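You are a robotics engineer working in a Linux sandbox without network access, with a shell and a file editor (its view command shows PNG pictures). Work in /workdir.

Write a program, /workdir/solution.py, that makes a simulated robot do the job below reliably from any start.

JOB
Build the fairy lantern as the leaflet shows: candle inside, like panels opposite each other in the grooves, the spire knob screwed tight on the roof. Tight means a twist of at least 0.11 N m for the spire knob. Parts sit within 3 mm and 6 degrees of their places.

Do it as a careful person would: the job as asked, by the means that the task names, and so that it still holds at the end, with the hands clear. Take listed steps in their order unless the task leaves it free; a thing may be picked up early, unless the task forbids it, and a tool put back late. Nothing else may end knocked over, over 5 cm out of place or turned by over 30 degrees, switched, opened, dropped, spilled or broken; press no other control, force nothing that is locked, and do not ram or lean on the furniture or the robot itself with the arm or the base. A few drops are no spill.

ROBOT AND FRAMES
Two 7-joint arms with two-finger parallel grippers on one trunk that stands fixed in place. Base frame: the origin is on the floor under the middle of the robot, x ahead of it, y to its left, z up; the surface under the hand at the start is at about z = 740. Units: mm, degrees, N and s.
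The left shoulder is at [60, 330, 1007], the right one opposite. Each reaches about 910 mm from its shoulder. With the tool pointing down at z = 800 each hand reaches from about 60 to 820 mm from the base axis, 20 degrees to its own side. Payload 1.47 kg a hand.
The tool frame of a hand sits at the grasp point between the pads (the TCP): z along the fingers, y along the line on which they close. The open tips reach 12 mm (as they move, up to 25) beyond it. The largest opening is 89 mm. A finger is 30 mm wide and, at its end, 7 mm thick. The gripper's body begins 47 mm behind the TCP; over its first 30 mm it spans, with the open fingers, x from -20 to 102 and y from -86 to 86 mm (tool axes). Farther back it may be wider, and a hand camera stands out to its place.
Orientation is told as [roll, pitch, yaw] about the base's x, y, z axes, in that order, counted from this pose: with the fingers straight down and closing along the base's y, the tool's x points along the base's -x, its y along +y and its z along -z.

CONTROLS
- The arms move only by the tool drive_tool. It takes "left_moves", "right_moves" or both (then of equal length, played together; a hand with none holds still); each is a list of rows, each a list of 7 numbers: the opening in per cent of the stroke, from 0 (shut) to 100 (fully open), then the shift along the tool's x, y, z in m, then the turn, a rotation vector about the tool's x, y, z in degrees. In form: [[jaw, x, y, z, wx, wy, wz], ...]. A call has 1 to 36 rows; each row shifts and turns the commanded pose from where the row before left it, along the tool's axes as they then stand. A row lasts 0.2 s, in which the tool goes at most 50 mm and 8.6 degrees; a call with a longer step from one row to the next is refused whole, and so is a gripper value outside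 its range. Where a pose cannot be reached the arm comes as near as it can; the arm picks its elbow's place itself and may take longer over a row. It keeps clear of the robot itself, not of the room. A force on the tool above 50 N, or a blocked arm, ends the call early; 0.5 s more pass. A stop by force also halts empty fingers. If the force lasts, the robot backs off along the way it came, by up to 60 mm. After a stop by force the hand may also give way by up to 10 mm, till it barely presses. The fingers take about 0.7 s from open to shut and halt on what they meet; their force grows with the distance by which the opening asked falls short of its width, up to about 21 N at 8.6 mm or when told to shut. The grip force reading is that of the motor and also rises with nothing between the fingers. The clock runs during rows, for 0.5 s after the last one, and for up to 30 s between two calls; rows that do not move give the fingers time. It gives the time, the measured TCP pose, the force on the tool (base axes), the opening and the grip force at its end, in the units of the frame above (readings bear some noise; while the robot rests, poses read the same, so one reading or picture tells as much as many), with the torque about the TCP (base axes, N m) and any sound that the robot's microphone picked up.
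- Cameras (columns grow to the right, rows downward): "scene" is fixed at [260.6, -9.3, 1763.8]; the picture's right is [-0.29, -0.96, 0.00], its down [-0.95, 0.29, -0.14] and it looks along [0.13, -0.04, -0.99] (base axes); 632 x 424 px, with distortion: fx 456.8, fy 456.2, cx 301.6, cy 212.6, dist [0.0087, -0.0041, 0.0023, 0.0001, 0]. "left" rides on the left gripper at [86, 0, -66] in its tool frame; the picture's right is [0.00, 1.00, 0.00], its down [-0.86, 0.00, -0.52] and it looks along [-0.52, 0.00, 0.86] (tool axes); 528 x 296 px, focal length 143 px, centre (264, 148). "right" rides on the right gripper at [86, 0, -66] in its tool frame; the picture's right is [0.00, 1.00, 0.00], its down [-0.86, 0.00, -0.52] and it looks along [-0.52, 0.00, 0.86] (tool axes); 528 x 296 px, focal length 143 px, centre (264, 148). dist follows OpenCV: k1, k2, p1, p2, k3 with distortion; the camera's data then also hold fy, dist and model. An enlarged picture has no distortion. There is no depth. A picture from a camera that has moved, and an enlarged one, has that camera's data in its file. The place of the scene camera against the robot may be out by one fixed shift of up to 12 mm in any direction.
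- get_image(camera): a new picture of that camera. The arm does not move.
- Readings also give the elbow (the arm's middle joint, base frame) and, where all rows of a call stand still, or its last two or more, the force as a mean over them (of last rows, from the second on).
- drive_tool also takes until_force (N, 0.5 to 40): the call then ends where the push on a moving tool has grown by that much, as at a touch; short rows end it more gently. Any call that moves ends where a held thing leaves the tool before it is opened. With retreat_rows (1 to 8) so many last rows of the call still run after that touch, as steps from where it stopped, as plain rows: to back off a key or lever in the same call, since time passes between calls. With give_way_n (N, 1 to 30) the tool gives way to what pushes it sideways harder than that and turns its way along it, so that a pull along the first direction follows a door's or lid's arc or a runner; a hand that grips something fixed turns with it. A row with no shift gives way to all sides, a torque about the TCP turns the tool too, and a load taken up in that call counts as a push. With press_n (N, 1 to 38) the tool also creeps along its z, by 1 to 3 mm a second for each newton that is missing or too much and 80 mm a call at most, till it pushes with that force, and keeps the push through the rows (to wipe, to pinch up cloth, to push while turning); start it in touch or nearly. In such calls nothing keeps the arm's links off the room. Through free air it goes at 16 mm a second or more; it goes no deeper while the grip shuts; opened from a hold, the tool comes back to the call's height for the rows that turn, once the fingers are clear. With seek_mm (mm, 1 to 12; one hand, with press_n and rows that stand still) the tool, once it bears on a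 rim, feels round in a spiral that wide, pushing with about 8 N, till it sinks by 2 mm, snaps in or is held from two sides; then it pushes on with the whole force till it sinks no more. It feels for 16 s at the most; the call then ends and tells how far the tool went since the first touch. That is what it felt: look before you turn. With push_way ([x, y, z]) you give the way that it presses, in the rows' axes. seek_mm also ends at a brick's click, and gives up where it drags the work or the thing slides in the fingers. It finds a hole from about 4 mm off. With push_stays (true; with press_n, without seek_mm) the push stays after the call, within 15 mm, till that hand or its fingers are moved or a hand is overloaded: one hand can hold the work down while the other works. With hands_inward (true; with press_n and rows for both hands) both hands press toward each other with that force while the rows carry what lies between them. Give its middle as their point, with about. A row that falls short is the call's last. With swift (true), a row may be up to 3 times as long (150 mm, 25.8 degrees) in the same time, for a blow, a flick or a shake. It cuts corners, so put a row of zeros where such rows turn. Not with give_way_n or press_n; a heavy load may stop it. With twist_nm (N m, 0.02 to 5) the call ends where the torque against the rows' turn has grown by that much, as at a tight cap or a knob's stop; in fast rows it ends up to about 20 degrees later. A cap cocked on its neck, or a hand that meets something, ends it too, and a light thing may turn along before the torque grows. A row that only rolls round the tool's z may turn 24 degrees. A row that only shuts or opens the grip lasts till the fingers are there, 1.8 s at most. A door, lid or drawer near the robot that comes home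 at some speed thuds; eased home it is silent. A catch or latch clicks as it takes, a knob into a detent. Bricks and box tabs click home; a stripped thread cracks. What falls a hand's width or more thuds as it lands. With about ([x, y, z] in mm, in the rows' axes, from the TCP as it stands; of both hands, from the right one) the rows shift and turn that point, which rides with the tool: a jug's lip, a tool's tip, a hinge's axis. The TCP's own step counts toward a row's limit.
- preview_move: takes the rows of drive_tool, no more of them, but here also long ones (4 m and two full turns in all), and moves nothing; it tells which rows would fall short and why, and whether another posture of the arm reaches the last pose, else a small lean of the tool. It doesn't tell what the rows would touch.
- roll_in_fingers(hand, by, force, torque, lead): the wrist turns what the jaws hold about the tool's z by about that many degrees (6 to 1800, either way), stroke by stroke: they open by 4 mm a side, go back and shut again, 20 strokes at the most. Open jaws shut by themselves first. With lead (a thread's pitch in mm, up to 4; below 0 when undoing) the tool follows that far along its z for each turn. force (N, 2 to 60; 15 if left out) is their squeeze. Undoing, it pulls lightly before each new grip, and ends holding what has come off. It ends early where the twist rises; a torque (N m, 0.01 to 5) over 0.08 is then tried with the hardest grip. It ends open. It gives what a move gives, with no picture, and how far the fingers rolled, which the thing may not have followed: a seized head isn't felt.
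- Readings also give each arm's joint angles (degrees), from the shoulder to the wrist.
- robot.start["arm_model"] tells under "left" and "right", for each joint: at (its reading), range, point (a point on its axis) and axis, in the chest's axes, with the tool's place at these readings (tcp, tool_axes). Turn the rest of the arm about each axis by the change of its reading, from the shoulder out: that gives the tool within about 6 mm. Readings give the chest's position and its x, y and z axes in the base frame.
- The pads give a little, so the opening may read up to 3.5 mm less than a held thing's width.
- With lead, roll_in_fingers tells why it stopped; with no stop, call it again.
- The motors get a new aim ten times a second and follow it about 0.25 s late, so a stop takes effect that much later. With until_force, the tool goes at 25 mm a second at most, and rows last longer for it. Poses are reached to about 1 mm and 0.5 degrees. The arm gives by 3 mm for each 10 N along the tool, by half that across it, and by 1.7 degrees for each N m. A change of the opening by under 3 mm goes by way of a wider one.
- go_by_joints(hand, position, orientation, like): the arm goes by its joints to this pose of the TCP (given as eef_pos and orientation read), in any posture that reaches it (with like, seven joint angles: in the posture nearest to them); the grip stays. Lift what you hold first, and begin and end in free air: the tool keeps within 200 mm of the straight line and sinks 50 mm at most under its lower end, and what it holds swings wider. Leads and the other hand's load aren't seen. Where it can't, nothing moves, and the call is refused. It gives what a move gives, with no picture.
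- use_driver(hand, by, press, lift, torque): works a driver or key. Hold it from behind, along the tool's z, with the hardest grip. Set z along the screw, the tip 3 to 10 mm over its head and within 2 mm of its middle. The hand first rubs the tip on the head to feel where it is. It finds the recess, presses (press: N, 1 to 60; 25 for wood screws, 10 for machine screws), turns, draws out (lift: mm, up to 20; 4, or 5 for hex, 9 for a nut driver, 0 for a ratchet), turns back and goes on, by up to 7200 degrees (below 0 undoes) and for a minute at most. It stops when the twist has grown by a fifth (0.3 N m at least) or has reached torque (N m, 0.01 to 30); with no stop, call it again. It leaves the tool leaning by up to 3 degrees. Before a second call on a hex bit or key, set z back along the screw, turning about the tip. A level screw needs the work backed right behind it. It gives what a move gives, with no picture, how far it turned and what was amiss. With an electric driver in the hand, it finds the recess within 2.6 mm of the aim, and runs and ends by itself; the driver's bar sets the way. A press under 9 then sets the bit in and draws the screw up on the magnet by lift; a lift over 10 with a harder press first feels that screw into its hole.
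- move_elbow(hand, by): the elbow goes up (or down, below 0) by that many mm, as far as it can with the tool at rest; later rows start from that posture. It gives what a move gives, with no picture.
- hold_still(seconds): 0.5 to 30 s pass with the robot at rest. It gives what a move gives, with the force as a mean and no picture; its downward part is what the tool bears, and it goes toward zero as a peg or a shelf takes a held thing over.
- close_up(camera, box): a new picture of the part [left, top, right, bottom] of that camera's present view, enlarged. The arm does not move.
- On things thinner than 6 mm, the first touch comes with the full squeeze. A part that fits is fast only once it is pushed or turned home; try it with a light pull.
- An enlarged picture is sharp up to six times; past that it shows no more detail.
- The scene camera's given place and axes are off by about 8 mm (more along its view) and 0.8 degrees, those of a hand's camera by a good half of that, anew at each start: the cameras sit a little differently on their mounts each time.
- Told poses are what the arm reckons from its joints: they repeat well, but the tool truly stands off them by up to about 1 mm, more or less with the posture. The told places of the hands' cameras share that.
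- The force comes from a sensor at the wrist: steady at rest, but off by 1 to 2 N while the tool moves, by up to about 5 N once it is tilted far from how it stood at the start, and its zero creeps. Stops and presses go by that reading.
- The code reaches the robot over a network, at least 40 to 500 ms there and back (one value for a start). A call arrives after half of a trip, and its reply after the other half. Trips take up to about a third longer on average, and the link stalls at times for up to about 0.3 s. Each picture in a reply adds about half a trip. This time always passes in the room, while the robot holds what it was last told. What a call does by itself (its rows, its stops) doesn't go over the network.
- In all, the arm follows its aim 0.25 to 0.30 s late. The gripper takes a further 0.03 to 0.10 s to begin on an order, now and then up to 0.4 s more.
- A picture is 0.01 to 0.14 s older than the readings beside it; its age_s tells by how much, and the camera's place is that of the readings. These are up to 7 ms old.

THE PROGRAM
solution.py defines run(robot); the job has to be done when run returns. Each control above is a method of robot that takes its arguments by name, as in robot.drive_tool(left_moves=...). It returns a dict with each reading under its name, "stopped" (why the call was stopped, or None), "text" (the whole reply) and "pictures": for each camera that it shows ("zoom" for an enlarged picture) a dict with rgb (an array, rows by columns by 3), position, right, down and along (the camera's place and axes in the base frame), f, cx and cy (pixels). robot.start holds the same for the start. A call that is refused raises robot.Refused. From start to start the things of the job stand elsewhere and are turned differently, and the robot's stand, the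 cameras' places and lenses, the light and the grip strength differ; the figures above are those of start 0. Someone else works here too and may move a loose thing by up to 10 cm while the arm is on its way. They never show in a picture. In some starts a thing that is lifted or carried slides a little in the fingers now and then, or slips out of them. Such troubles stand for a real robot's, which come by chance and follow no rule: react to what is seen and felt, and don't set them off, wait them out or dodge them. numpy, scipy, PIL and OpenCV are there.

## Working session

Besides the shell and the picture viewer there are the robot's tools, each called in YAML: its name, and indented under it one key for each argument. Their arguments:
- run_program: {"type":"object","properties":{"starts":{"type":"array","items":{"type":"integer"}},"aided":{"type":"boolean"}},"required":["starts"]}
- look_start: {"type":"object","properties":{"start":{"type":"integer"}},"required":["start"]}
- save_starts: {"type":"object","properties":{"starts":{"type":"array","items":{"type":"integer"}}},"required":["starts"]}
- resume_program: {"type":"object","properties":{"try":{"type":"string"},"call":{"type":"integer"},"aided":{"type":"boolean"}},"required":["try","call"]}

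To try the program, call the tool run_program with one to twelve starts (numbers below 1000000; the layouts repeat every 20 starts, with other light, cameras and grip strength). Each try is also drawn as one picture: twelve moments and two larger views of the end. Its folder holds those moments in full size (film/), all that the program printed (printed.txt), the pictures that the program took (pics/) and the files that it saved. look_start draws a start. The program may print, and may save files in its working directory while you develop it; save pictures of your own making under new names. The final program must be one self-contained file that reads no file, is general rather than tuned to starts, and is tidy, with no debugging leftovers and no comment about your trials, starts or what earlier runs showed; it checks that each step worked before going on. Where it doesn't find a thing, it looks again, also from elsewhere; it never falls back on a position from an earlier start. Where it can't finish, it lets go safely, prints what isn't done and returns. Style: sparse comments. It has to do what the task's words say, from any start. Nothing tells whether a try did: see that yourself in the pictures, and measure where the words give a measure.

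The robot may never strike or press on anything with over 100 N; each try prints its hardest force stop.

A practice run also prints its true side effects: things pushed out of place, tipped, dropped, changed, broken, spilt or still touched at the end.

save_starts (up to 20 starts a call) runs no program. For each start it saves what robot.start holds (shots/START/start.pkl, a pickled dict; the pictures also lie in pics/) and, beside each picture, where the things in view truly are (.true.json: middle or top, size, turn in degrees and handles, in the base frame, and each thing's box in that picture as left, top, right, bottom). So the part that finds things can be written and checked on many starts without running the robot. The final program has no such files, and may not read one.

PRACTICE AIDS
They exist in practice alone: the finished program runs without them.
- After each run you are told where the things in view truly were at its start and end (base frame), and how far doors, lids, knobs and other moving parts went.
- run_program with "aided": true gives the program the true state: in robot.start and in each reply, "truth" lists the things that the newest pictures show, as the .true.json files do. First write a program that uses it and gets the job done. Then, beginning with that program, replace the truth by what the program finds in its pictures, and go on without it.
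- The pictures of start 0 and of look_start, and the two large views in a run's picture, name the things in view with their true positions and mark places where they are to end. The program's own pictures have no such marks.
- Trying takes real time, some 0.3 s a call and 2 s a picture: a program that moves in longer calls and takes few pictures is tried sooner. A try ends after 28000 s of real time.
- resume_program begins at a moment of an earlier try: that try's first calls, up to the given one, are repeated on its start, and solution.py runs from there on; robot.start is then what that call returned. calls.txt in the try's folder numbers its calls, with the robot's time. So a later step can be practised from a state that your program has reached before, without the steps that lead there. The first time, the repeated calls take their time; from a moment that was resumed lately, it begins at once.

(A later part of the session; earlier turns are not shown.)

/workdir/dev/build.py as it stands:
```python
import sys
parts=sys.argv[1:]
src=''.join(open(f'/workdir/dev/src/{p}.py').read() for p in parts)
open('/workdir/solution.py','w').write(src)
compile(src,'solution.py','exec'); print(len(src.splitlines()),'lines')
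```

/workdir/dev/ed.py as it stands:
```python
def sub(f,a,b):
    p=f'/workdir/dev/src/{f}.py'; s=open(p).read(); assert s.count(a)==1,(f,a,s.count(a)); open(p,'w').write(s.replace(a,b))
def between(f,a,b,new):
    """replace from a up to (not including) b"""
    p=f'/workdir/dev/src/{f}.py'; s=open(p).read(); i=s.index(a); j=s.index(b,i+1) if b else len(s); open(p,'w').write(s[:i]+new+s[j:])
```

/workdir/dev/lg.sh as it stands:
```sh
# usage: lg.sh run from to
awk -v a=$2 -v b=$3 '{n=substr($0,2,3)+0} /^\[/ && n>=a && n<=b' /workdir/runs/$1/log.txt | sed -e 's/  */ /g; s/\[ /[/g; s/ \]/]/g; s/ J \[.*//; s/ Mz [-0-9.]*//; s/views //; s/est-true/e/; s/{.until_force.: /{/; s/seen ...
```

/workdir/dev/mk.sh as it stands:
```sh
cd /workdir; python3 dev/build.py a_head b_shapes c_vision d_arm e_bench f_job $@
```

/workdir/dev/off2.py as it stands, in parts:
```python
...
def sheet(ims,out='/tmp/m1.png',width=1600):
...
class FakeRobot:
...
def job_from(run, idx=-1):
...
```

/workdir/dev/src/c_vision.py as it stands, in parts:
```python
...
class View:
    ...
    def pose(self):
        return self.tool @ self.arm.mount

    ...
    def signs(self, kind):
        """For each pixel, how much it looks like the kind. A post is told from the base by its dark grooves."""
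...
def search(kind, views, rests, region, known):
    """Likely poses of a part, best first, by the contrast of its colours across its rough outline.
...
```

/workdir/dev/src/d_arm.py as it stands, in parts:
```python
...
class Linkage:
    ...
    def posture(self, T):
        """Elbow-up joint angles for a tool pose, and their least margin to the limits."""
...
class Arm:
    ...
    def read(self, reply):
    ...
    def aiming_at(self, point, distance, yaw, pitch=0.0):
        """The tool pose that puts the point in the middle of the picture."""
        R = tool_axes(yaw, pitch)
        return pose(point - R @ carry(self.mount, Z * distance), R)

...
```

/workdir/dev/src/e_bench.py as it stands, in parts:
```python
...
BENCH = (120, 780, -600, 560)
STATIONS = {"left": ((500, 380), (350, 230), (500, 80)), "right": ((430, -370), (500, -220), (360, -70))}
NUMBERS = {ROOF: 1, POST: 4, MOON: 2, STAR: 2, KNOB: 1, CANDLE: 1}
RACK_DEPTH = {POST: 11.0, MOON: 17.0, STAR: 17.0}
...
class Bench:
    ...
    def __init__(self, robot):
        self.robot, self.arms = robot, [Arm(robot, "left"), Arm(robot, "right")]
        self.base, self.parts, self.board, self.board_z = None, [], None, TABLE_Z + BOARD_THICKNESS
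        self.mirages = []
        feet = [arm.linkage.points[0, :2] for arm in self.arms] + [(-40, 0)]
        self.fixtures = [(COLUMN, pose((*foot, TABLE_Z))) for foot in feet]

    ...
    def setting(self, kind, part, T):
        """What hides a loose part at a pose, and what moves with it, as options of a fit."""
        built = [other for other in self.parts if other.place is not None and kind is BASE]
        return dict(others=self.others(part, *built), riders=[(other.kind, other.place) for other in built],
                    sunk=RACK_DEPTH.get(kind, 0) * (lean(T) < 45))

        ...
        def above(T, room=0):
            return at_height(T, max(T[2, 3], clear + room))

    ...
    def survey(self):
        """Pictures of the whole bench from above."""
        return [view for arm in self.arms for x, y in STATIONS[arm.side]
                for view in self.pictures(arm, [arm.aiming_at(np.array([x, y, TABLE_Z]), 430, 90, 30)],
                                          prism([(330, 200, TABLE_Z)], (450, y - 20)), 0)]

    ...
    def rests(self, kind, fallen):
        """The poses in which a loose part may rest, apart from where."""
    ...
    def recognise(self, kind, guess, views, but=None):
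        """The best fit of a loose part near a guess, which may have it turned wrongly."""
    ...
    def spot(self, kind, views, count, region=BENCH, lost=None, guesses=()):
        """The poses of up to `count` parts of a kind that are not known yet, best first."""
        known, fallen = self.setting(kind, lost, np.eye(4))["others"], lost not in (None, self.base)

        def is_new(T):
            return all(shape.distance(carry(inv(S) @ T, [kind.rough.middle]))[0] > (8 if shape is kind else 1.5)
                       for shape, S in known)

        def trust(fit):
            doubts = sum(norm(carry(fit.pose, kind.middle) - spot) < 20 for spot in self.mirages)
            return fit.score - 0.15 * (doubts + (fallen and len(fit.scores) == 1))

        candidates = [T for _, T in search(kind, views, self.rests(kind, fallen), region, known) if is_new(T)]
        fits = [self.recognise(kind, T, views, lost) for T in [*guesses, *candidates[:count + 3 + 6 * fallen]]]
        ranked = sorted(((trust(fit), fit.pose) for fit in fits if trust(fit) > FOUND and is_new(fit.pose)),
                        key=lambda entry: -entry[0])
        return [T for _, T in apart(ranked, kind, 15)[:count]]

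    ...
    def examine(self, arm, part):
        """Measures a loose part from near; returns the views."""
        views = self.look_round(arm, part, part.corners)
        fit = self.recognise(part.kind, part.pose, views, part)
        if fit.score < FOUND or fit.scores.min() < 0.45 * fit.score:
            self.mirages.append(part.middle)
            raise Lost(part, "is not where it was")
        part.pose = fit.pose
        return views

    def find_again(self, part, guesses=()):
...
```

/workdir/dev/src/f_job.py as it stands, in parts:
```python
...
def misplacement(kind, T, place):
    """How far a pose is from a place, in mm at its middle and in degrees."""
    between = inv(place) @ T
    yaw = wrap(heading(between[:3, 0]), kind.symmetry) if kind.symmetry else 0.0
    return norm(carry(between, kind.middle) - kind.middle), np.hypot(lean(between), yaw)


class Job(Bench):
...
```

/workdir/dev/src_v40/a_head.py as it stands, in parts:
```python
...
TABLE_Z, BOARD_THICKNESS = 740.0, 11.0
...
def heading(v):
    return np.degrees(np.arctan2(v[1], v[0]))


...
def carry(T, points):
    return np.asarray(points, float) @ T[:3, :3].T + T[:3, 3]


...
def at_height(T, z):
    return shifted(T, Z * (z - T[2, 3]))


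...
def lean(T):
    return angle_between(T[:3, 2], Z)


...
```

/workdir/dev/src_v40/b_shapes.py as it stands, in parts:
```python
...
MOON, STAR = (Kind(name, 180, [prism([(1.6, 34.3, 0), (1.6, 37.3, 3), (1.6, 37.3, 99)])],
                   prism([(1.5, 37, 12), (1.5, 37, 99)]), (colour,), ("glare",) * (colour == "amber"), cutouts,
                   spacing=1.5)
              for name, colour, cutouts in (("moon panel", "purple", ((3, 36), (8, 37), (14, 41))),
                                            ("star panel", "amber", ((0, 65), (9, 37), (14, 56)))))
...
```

```bash
cd /workdir && sed -n 1,24p runs/041_start1001/log.txt | cut -c1-170; sh dev/lg.sh 041_start1001 190 285 200
```

```text
[ 19    32]    fit base views [1, 2, 5] sc 0.72 [85 77 35] seen 1496 moved [-0.1  2.7 -0.8 -0.3  0.9  0. ] [543.9  82.7 760.2] lean 0.9 yaw 0.0 
[ 19    32]    fit base views [1, 2, 5] sc 0.28 [47 30  9] seen 1484 moved [ 0.4  2.5 -1.7 -0.2  1.1  0.2] [544.4  50.5 759.3] lean 1.2 yaw 0.2 
[ 19    32]    fit base views [1, 2, 5] sc 0.72 [84 78 35] seen 1496 moved [ -0.1 -21.2  -0.8  -0.3   0.9   0. ] [543.9  82.8 760.2] lean 0.9 yaw 0.0 
[ 19    32]    fit base views [3, 4] sc 0.33 [34 33] seen 1100 moved [ 3.  -8.  -1.4 -0.9 -0.1  6.4] [ 678.6 -397.4  759.6] lean 0.9 yaw 36.4 
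[ 38    62]    fit base views [6, 7, 8, 9, 10, 11, 12] sc 0.87 [87 88 88 85 83 87 89] seen 4663 moved [ 1.5  2.5 -0.   0.  -0.   0.2] [545.2  85.2 760.1] lean 0.0 yaw 0.2
[ 38    62]    fit base views [6, 7, 8, 9, 10, 11, 12] sc 0.87 [87 88 87 85 83 87 89] seen 4663 moved [-0.  -0.  -0.2 -0.   0.  -0. ] [545.2  85.2 760.8] lean 0.0 yaw 0.1
[ 38    62] calibrate right [1.5 2.  5.6] [-0.  -0.2 -0.4] bal [1.0700000524520874, 1.0, 0.9599999785423279] 
[ 62    97]    fit base views [13, 14, 15, 16, 17, 18, 19, 20] sc 0.86 [85 87 88 83 86 87 85 84] seen 5477 moved [-1.3  0.3 -3.2  0.   0.  -0.1] [543.9  85.4 757.6] lean 
[ 62    97]    fit base views [13, 14, 15, 16, 17, 18, 19, 20] sc 0.82 [87 86 87 85 65 80 85 81] seen 5475 moved [-0.2 -0.  -0.1  0.  -0.   0. ] [543.7  85.4 760.9] lean 
[ 62    97] calibrate left [ 0.6  1.  -6.4] [-0.2 -0.2 -0.1] bal [1.0499999523162842, 1.0, 0.9800000190734863] 
[ 62    97] take_stock 
      base [543.7  85.4 760.9] lean 0
      roof [634.5 -68.8 783.9] lean 0
      post [641.5 244.4 813.4] lean 0
      post [571.  244.3 813.1] lean 0
      post [500.4 244.3 813.5] lean 0
      post [429.9 244.5 813.3] lean 1
      moon panel [427.8 347.4 804.7] lean 3
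      moon panel [638.1 346.9 805.7] lean 4
      star panel [567.1 346.6 805.5] lean 3
      spire knob [357.2 110.8 761.4] lean 10
      candle [386.5 -57.8 777.2] lean 1 cpu 18.9
[ 62    97] plan candle cost 12.3 left at [386.5 -57.8 777.2] pitch 0 w 37 -> [ 0.  0. 14.] 
[ 66   125]    fit candle views [21, 22] sc 0.82 [83 85] seen 331 moved [-0.6  0.1  0.4 -0.2  1.5  0. ] [385.9 -57.8 777.6] lean 0.5 yaw -0.1 
[193 344] fit moon [57, 58] sc 0.86 [88 89] moved [-2.6 -0.2 -2.2 0.4 1 -0.4] [635.7 346.6 803.3] lean 3.4 yaw -0.0 
[193 344] plan moon cost 9.4 left at [635.7 346.6 803.3] pitch 0 w 3 -> [-42.5 0 20] 
[195 347] fit moon [57, 58, 59] sc 0.87 [88 89 87] moved [-0.1 0.1 -0.2 -0 -0.1 -0] [635.7 346.7 803.1] lean 3.6 yaw -0.1 
[198 353] seize left tcp [632.8 346.6 847.6] yaw 90 tip [0 -3.6] w 3.2 F [1 0.9 0.7]
[201 361] track_load slid -0.0 [501.1 85.6 944.2] lean 0.1 yaw 179.6 
[201 361] fit base [60] sc 0.78 [79] moved [0.3 -0 0.1 -0 0 0.2] [544.1 84.9 761] lean 0.0 yaw 0.1 
[203 368] drive 30 {6.0} STOPPED left tcp [502 85.2 865] yaw -90 tip [0.1 -0.1] w 3.2 F [-0.4 0.8 0.8]
[203 368] put dz -0.0 left tcp [502 85.2 865] yaw -90 tip [0.1 -0.1] w 3.2 F [-0.4 0.8 0.8]
[209 377] fit base [61, 62] sc 0.69 [78 60] moved [0 -0.4 0.1 -0 0 0.1] [544.2 84.4 761] lean 0.0 yaw 0.2 
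[209 377] fit moon [61, 62] sc 0.58 [71 49] moved [-0.5 -0.1 -0 0.2 -0.4 0.2] [501.2 84.2 820.5] lean 0.4 yaw 0.3 
[209 377] fit moon [61, 62] sc 0.77 [82 79] moved [-0.4 -0.4 -5 -0.2 -0.6 -0] [501.3 83.8 815.4] lean 0.7 yaw 0.2 
[209 377] TROUBLE in inspect : a moon sits 5.1 mm and 0.7 degrees off
[209 377] plan moon cost 21.2 right at [501.3 83.8 815.4] pitch 0 w 3 -> [-42.5 0 20] 
[216 392] fit moon [63, 64] sc 0.80 [84 86] moved [2 0.3 3.9 0.3 0.3 -0.2] [503.2 84.2 819.3] lean 0.3 yaw -0.0 
[216 392] plan moon cost 19.7 right at [503.2 84.2 819.3] pitch 0 w 3 -> [-42.5 0 20] 
[219 396] fit moon [63, 64, 65] sc 0.84 [85 85 86] moved [-0 0 0.6 -0.1 0 0] [503.2 84.2 819.9] lean 0.3 yaw -0.0 
[222 401] seize right tcp [503 84.3 864.3] yaw -90 tip [-0.1 -0.1] w 3.2 F [0 0.3 0]
[225 405] track_load slid 3.0 [500.8 84.2 941.7] lean 0.1 yaw 0.3 
[225 405] fit base [66] sc 0.76 [77] moved [0.5 1.1 0.2 -0 -0 -0] [544.7 85.5 761] lean 0.0 yaw 0.2 
[227 413] drive 30 {6.0} STOPPED right tcp [502.3 85.8 864.3] yaw -90 tip [-0.1 -0.1] w 3.2 F [0 0.1 0.6]
[227 413] put dz -3.6 right tcp [502.3 85.8 864.3] yaw -90 tip [-0.1 -0.1] w 3.2 F [0 0.1 0.6]
[233 422] fit base [67, 68] sc 0.79 [77 82] moved [0.5 -0.3 0.4 -0 -0 -0.1] [545.2 85.2 761.2] lean 0.0 yaw 0.0 
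[233 422] fit moon [67, 68] sc 0.83 [83 86] moved [-0.5 0 -0 -0.1 0.3 0.3] [502.2 85.2 820.7] lean 0.3 yaw 0.3 
[233 422] fit moon [67, 68] sc 0.84 [83 87] moved [-0.5 -0.3 -0.4 -0.7 0.3 0.3] [502.2 84.9 820.4] lean 0.8 yaw 0.4 
[233 422] inspect ok 
[233 422] plan star cost 10.8 left at [567.1 346.6 805.5] pitch 0 w 3 -> [0 -42.5 20] 
[238 435] fit star [69, 70] sc 0.82 [85 84] moved [-1.3 -0 -1.6 0.2 -0.8 -0.8] [565.8 346.5 803.8] lean 3.8 yaw 0.1 
[238 435] plan star cost 10.3 left at [565.8 346.5 803.8] pitch 0 w 3 -> [0 -42.5 20] 
[240 439] fit star [69, 70, 71] sc 0.83 [83 84 84] moved [-0.1 0.1 -0.3 -0.1 -0.2 -0.1] [565.8 346.6 803.5] lean 4.1 yaw -0.0 
[243 444] seize left tcp [562.5 346.5 848.2] yaw 90 tip [0.1 -4] w 3.2 F [0.6 0.3 0.6]
[246 450] track_load slid -0.0 [545.5 42.7 945.6] lean 0.2 yaw 89.9 
[246 450] fit base [72] sc 0.77 [78] moved [-1.1 -0.4 0.2 0 0 -0] [544.1 84.8 761.1] lean 0.0 yaw -0.0 
[248 458] drive 30 {6.0} STOPPED left tcp [544.7 42.4 864.9] yaw -180 tip [0 0] w 3.2 F [0 0.6 1.3]
[248 458] put dz -0.4 left tcp [544.7 42.4 864.9] yaw -180 tip [0 0] w 3.2 F [0 0.6 1.3]
[254 466] fit base [73, 74] sc 0.75 [76 73] moved [-0.6 -0.1 -0.1 0 0 -0] [543.5 84.7 760.8] lean 0.0 yaw -0.0 
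[254 466] fit star [73, 74] sc 0.59 [80 45] moved [-0.4 0 -0 -0 -0.4 -0.1] [543.4 41.8 820.2] lean 0.4 yaw 89.9 
[254 466] fit star [73, 74] sc 0.73 [73 78] moved [-1.4 0.4 -0.9 0.1 0.7 -0.2] [543 40.7 819.3] lean 0.7 yaw 89.8 
[254 466] inspect ok 
[269 493] take_stock 
[269 493] TROUBLE in fetch : a star is nowhere to be seen
```

```bash
cd /workdir && cat dev/off2.py; sh dev/lg.sh 041_start1001 268 300 200 | head -30
```

```text
"""offline helpers for job runs"""
import pickle,sys,time,json,glob
for f in ('a_head','b_shapes','c_vision','d_arm','e_bench','f_job'):
    exec(compile(open(f'/workdir/dev/src/{f}.py').read(),f,'exec'))
np.set_printoptions(precision=1,suppress=True,linewidth=170)
BYNAME={k.name:k for k in (BASE,POST,MOON,STAR,CANDLE,KNOB,ROOF)}
class FA: pass
def views(run):
    V=[]
    for i,v in enumerate(pickle.load(open(f'/workdir/runs/{run}/views.pkl','rb'))):
        a=FA(); a.side=v['side']; a.tool=v['tool']; a.opening=v['opening']; a.mount=v['mount']; a.balance=v['balance']; a.hold=v['hold']
        pic=dict(v['pic']); pic['rgb']=cv2.imdecode(pic['png'],1)
        w=View(a,pic); w.tag=v['tag']; w.raw=pic['rgb']; w.truth=v['truth'] or []; w.idx=i
        w.parts=[(BYNAME[n],T,placed,held) for n,T,placed,held in v['parts']]; V.append(w)
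    return V
def truth_of(view,kind,near):
    c=[t for t in view.truth if kind.name.split()[0] in t['name'] and 'centre' in t]
    return min(c,key=lambda t:norm(np.array(t['centre'])-near)) if c else None
def overlay(view,items,s=2,crop=True,others=(),sunk=0):
    im=cv2.resize(view.raw,None,fx=s,fy=s,interpolation=cv2.INTER_CUBIC); P=[]
    for kind,T in items:
        e=Edges(kind,T,view,0.6,[o for o in others if o[1] is not T],sunk); sure,_=e.match(np.zeros(len(e.point)))
        for p,o,q in zip((view.project(e.point)+.5)*s-.5,e.outer,sure):
            c=((0,255,255) if o else (60,120,255)) if q>.5 else ((255,0,0) if o else (255,0,255))
            cv2.circle(im,(int(round(p[0]*16)),int(round(p[1]*16))),10,c,-1,cv2.LINE_AA,4); P.append(p)
    if crop and P:
        P=np.array(P); a=np.maximum(P.min(0)-25,0).astype(int); b=(P.max(0)+25).astype(int); im=im[a[1]:b[1],a[0]:b[0]]
    return im
def sheet(ims,out='/tmp/m1.png',width=1600):
    rows=[[]];x=0
    for i in ims:
        if x+i.shape[1]>width and rows[-1]: rows.append([]);x=0
        rows[-1].append(i);x+=i.shape[1]+2
    H=sum(max(i.shape[0] for i in r)+2 for r in rows); W=max(sum(i.shape[1]+2 for i in r) for r in rows)
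    M=np.zeros((H,W,3),np.uint8);y=0
    for r in rows:
        x=0
        for i in r: M[y:y+i.shape[0],x:x+i.shape[1]]=i; x+=i.shape[1]+2
        y+=max(i.shape[0] for i in r)+2
    cv2.imwrite(out,M[...,::-1])
class FakeRobot:
    def __init__(s,n=0): s.start=pickle.load(open(f'/workdir/shots/{n}/start.pkl','rb'))
def job_from(run, idx=-1):
    V=views(run); n=int(run.split('start')[1])%20; J=Job(FakeRobot(n))
    J.parts=[Part(k,T) for k,T,placed,held in V[idx].parts]; J.base=J.parts[0]; J.board_z=J.base.pose[2,3]
    for v in V[:6]:
        w=[u for u in V if u.arm.side==v.arm.side][-1]; v.arm.mount=w.arm.mount; v.arm.balance=w.arm.balance
    J.board=find_board(V[:6],J.base.pose); J.fixtures.append(J.board)
    for p,(k,T,pl,h) in zip(J.parts,V[idx].parts):
        if pl: p.place=min(STEPS[k],key=lambda q:norm((J.base.pose@q)[:3,3]-T[:3,3]))
    first=[v for v in V if len(v.parts)>3]
    if first:
        keep=J.parts; J.parts=[Part(k,T) for k,T,pl,h in first[0].parts]; J.fixtures+=J.racks(); J.parts=keep
    return J,V
[269 493] take_stock 
[269 493] TROUBLE in fetch : a star is nowhere to be seen
[286 522] take_stock 
[286 522] plan star cost 10.6 left at [495.1 344.8 802.5] pitch 0 w 3 -> [0 42.5 20] 
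[292 535] fit star [87, 88] sc 0.85 [87 86] moved [0.6 1.3 1.1 1.7 -1.9 -0.5] [495.6 346.1 803.6] lean 4.2 yaw 0.1 
[292 535] plan star cost 10.9 left at [495.6 346.1 803.6] pitch 0 w 3 -> [0 42.5 20] 
[296 540] fit star [87, 88, 89] sc 0.85 [87 86 85] moved [-0.1 0 -0.3 0 -0.1 -0.1] [495.6 346.2 803.4] lean 4.3 yaw 0.0 
[299 545] seize left tcp [492.2 346.4 847.3] yaw 90 tip [0 -4.3] w 3.2 F [0.7 0.9 0.7]
```

```bash
cd /workdir && cat > /tmp/t5.py <<'EOF'
exec(open('/workdir/dev/off2.py').read())
J,V=job_from('041_start1001',75)
print([(v.idx,v.tag) for v in V[73:88]])
for rng in (range(75,81),range(81,87)):
    vs=[V[i] for i in rng]
    known=J.setting(STAR,None,np.eye(4))['others']
    c=search(STAR,vs,J.rests(STAR,False),BENCH,known)
    print('cands',[(round(s,2),carry(T,STAR.middle).round(),round(heading(T[:3,0]))) for s,T in c[:8]])
    for s,T in c[:5]:
        f=J.recognise(STAR,T,vs,None); print('  ',round(f.score,2),f.scores.round(2),carry(f.pose,STAR.middle),lean(f.pose))
sheet([V[i].raw for i in range(75,81)]+[np.dstack([(V[i].signs(STAR)*255).astype(np.uint8)]*3) for i in range(75,78)])
EOF
python3 /tmp/t5.py
```

```text
[(73, 'inspect'), (74, 'inspect'), (75, 'survey'), (76, 'survey'), (77, 'survey'), (78, 'survey'), (79, 'survey'), (80, 'survey'), (81, 'survey'), (82, 'survey'), (83, 'survey'), (84, 'survey'), (85, 'survey'), (86, 'survey'), (87, 'examine')]
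cands [(np.float64(0.26), array([748., -29., 802.]), 90), (np.float64(0.24), array([ 756., -143.,  802.]), 80), (np.float64(0.23), array([748.,  78., 802.]), 100), (np.float64(0.23), array([498., 321., 802.]), 10), (np.float64(0.21), array([498., 350., 802.]), 0), (np.float64(0.17), array([491., 371., 802.]), 10), (np.float64(0.16), array([ 748., -400.,  802.]), 170), (np.float64(0.16), array([477., 343., 802.]), 40)]
   0.23 [0.3] [751.  -26.5 802.5] 0.5240180995724469
   0.05 [0.  0.  0.  0.  0.1 0. ] [ 757.  -146.6  802.3] 0.5060454082651985
   0.04 [0.] [748.3  79.1 802.2] 0.12227076521535271
   0.33 [0.4 0.1] [493.9 321.3 802.3] 1.2003703023272254
   0.7 [0.8 0.6] [495.5 346.2 802.6] 3.25086411159594
cands [(np.float64(0.27), array([748., -29., 802.]), 90), (np.float64(0.27), array([748.,  86., 802.]), 80), (np.float64(0.26), array([ 756., -143.,  802.]), 80), (np.float64(0.23), array([498., 343., 802.]), 10), (np.float64(0.22), array([498., 314., 802.]), 10), (np.float64(0.18), array([491., 364., 802.]), 10), (np.float64(0.18), array([ 748., -386.,  802.]), 30), (np.float64(0.17), array([727., -22., 802.]), 50)]
   0.23 [0.3] [750.5 -26.6 802.4] 0.28507145301025144
   0.04 [0.1] [748.2  83.7 802.2] 0.21223213947606703
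   0.05 [0.  0.  0.  0.  0.1 0. ] [ 756.  -146.5  802.1] 0.582042231916908
   0.65 [0.7 0.5] [495.1 344.9 802.4] 3.0569291609390516
   0.27 [0.3 0.1] [497.  316.9 802.4] 0.25351165684359106
```

View /tmp/m1.png

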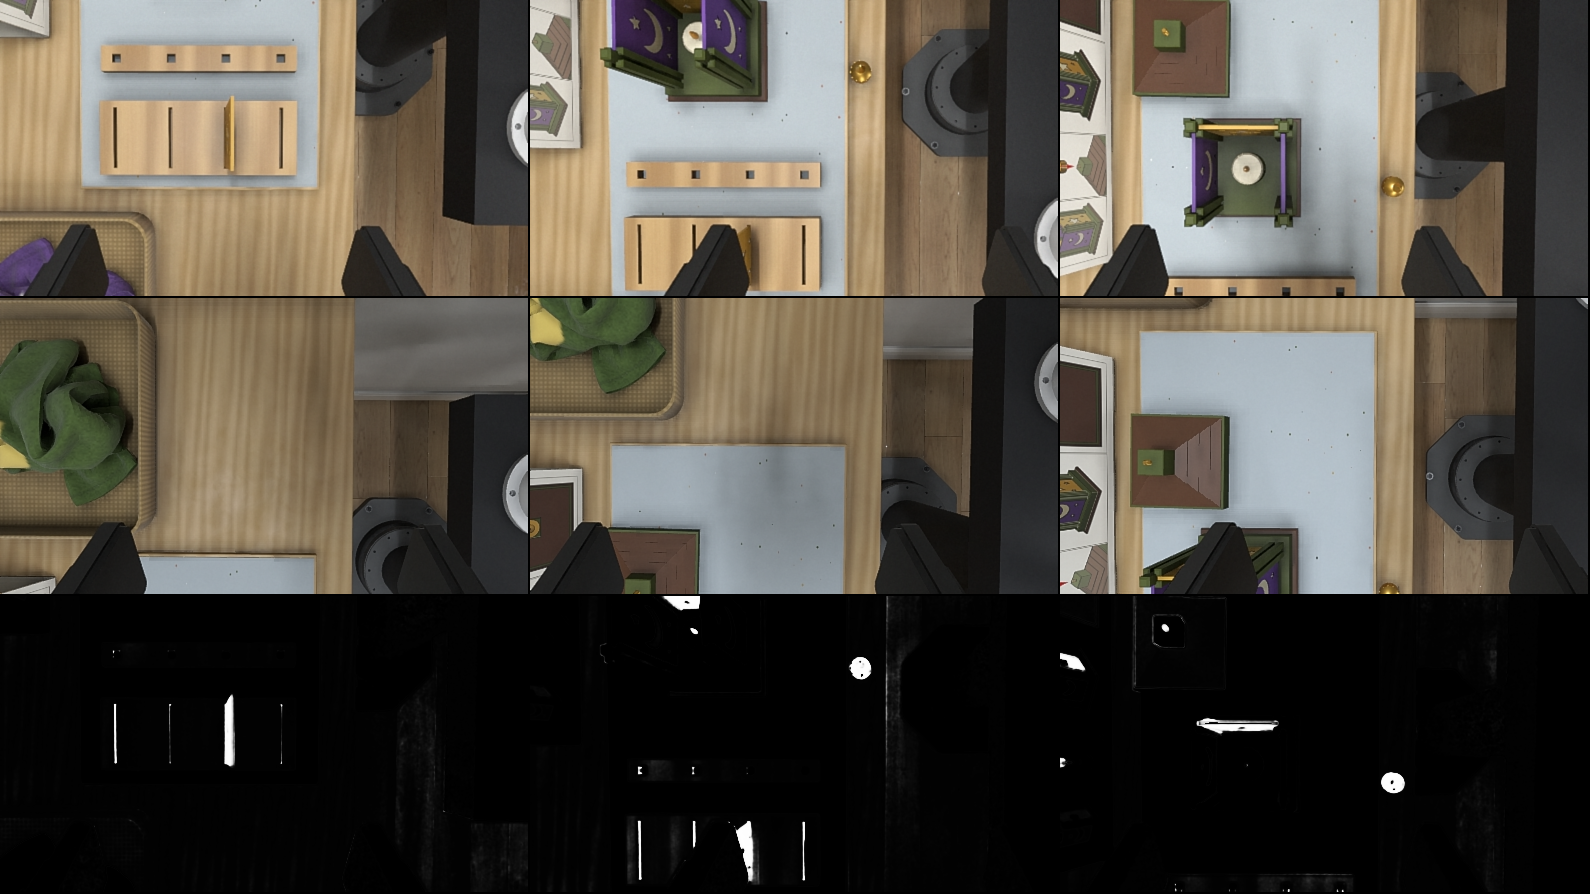

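```bash
cd /workdir && python3 - <<'EOF'
exec(open('/workdir/dev/ed.py').read())
sub('e_bench', """NUMBERS = {""", """STATION_SHIFTS = ((0, 0), (80, 50), (-60, -50), (70, -60), (-40, 70))
NUMBERS = {""")
sub('e_bench', """        self.mirages = []
""", """        self.mirages, self.shifts = [], itertools.cycle(np.array(STATION_SHIFTS))
""")
between('e_bench', '''        """Pictures of the whole bench from above."""''', "                for view in self.pictures", '''        """Pictures of the whole bench from above, each time from elsewhere."""
        shift = next(self.shifts)
        return [view for arm in self.arms for x, y in STATIONS[arm.side] + shift
''')
sub('e_bench', "candidates[:count + 3 + 6 * fallen]", "candidates[:count + 6 + 3 * fallen]")
EOF
cat > /tmp/t6.py <<'EOF'
exec(open('/workdir/dev/off2.py').read())
import os
for n in range(20):
    if not os.path.exists(f'/workdir/shots/{n}/start.pkl'): continue
    J=Job(FakeRobot(n)); out=[]
    for sh in STATION_SHIFTS:
        out.append([round(a.linkage.posture(a.aiming_at(np.array([x,y,TABLE_Z]),430,90,30))[1]) for a in J.arms for x,y in STATIONS[a.side]+np.array(sh)])
    if n%4==0: print(n,out)
    elif np.min(out)<12: print(n,'low',out)
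EOF
python3 /tmp/t6.py
```

```text
0 [[57, 67, 89, 64, 52, 31], [59, 65, 83, 61, 56, 37], [59, 54, 90, 71, 53, 28], [66, 80, 94, 72, 61, 41], [49, 59, 81, 54, 45, 24]]
4 [[57, 67, 89, 64, 52, 31], [59, 65, 83, 61, 56, 37], [59, 54, 90, 71, 53, 28], [66, 80, 94, 72, 61, 41], [49, 60, 82, 54, 45, 24]]
8 [[57, 67, 89, 64, 52, 31], [59, 65, 83, 61, 56, 37], [59, 54, 90, 71, 53, 28], [66, 80, 94, 72, 61, 41], [49, 60, 82, 54, 45, 24]]
12 [[57, 67, 89, 64, 52, 31], [59, 65, 83, 61, 56, 37], [59, 54, 90, 71, 53, 28], [66, 80, 94, 72, 61, 41], [49, 59, 82, 54, 45, 24]]
16 [[57, 67, 89, 64, 52, 31], [59, 65, 83, 61, 56, 37], [59, 54, 90, 71, 53, 28], [66, 80, 94, 72, 61, 41], [49, 59, 81, 54, 45, 24]]
```

```bash
cd /workdir && python3 - <<'EOF'
exec(open('/workdir/dev/ed.py').read())
sub('f_job', """        part.pose = fit.pose
        distance, angle = misplacement(part.kind, fit.pose, self.base.pose @ place)
""", """        seat = self.base.pose @ place
        part.pose = at_height(fit.pose, max(fit.pose[2, 3], seat[2, 3]))  # nothing sits lower than its seat
        distance, angle = misplacement(part.kind, part.pose, seat)
""")
EOF
sh dev/mk.sh z_debug; awk 'length>120{print FILENAME": "FNR": "length}' dev/src/[a-f]_*.py
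```

```text
1707 lines
```

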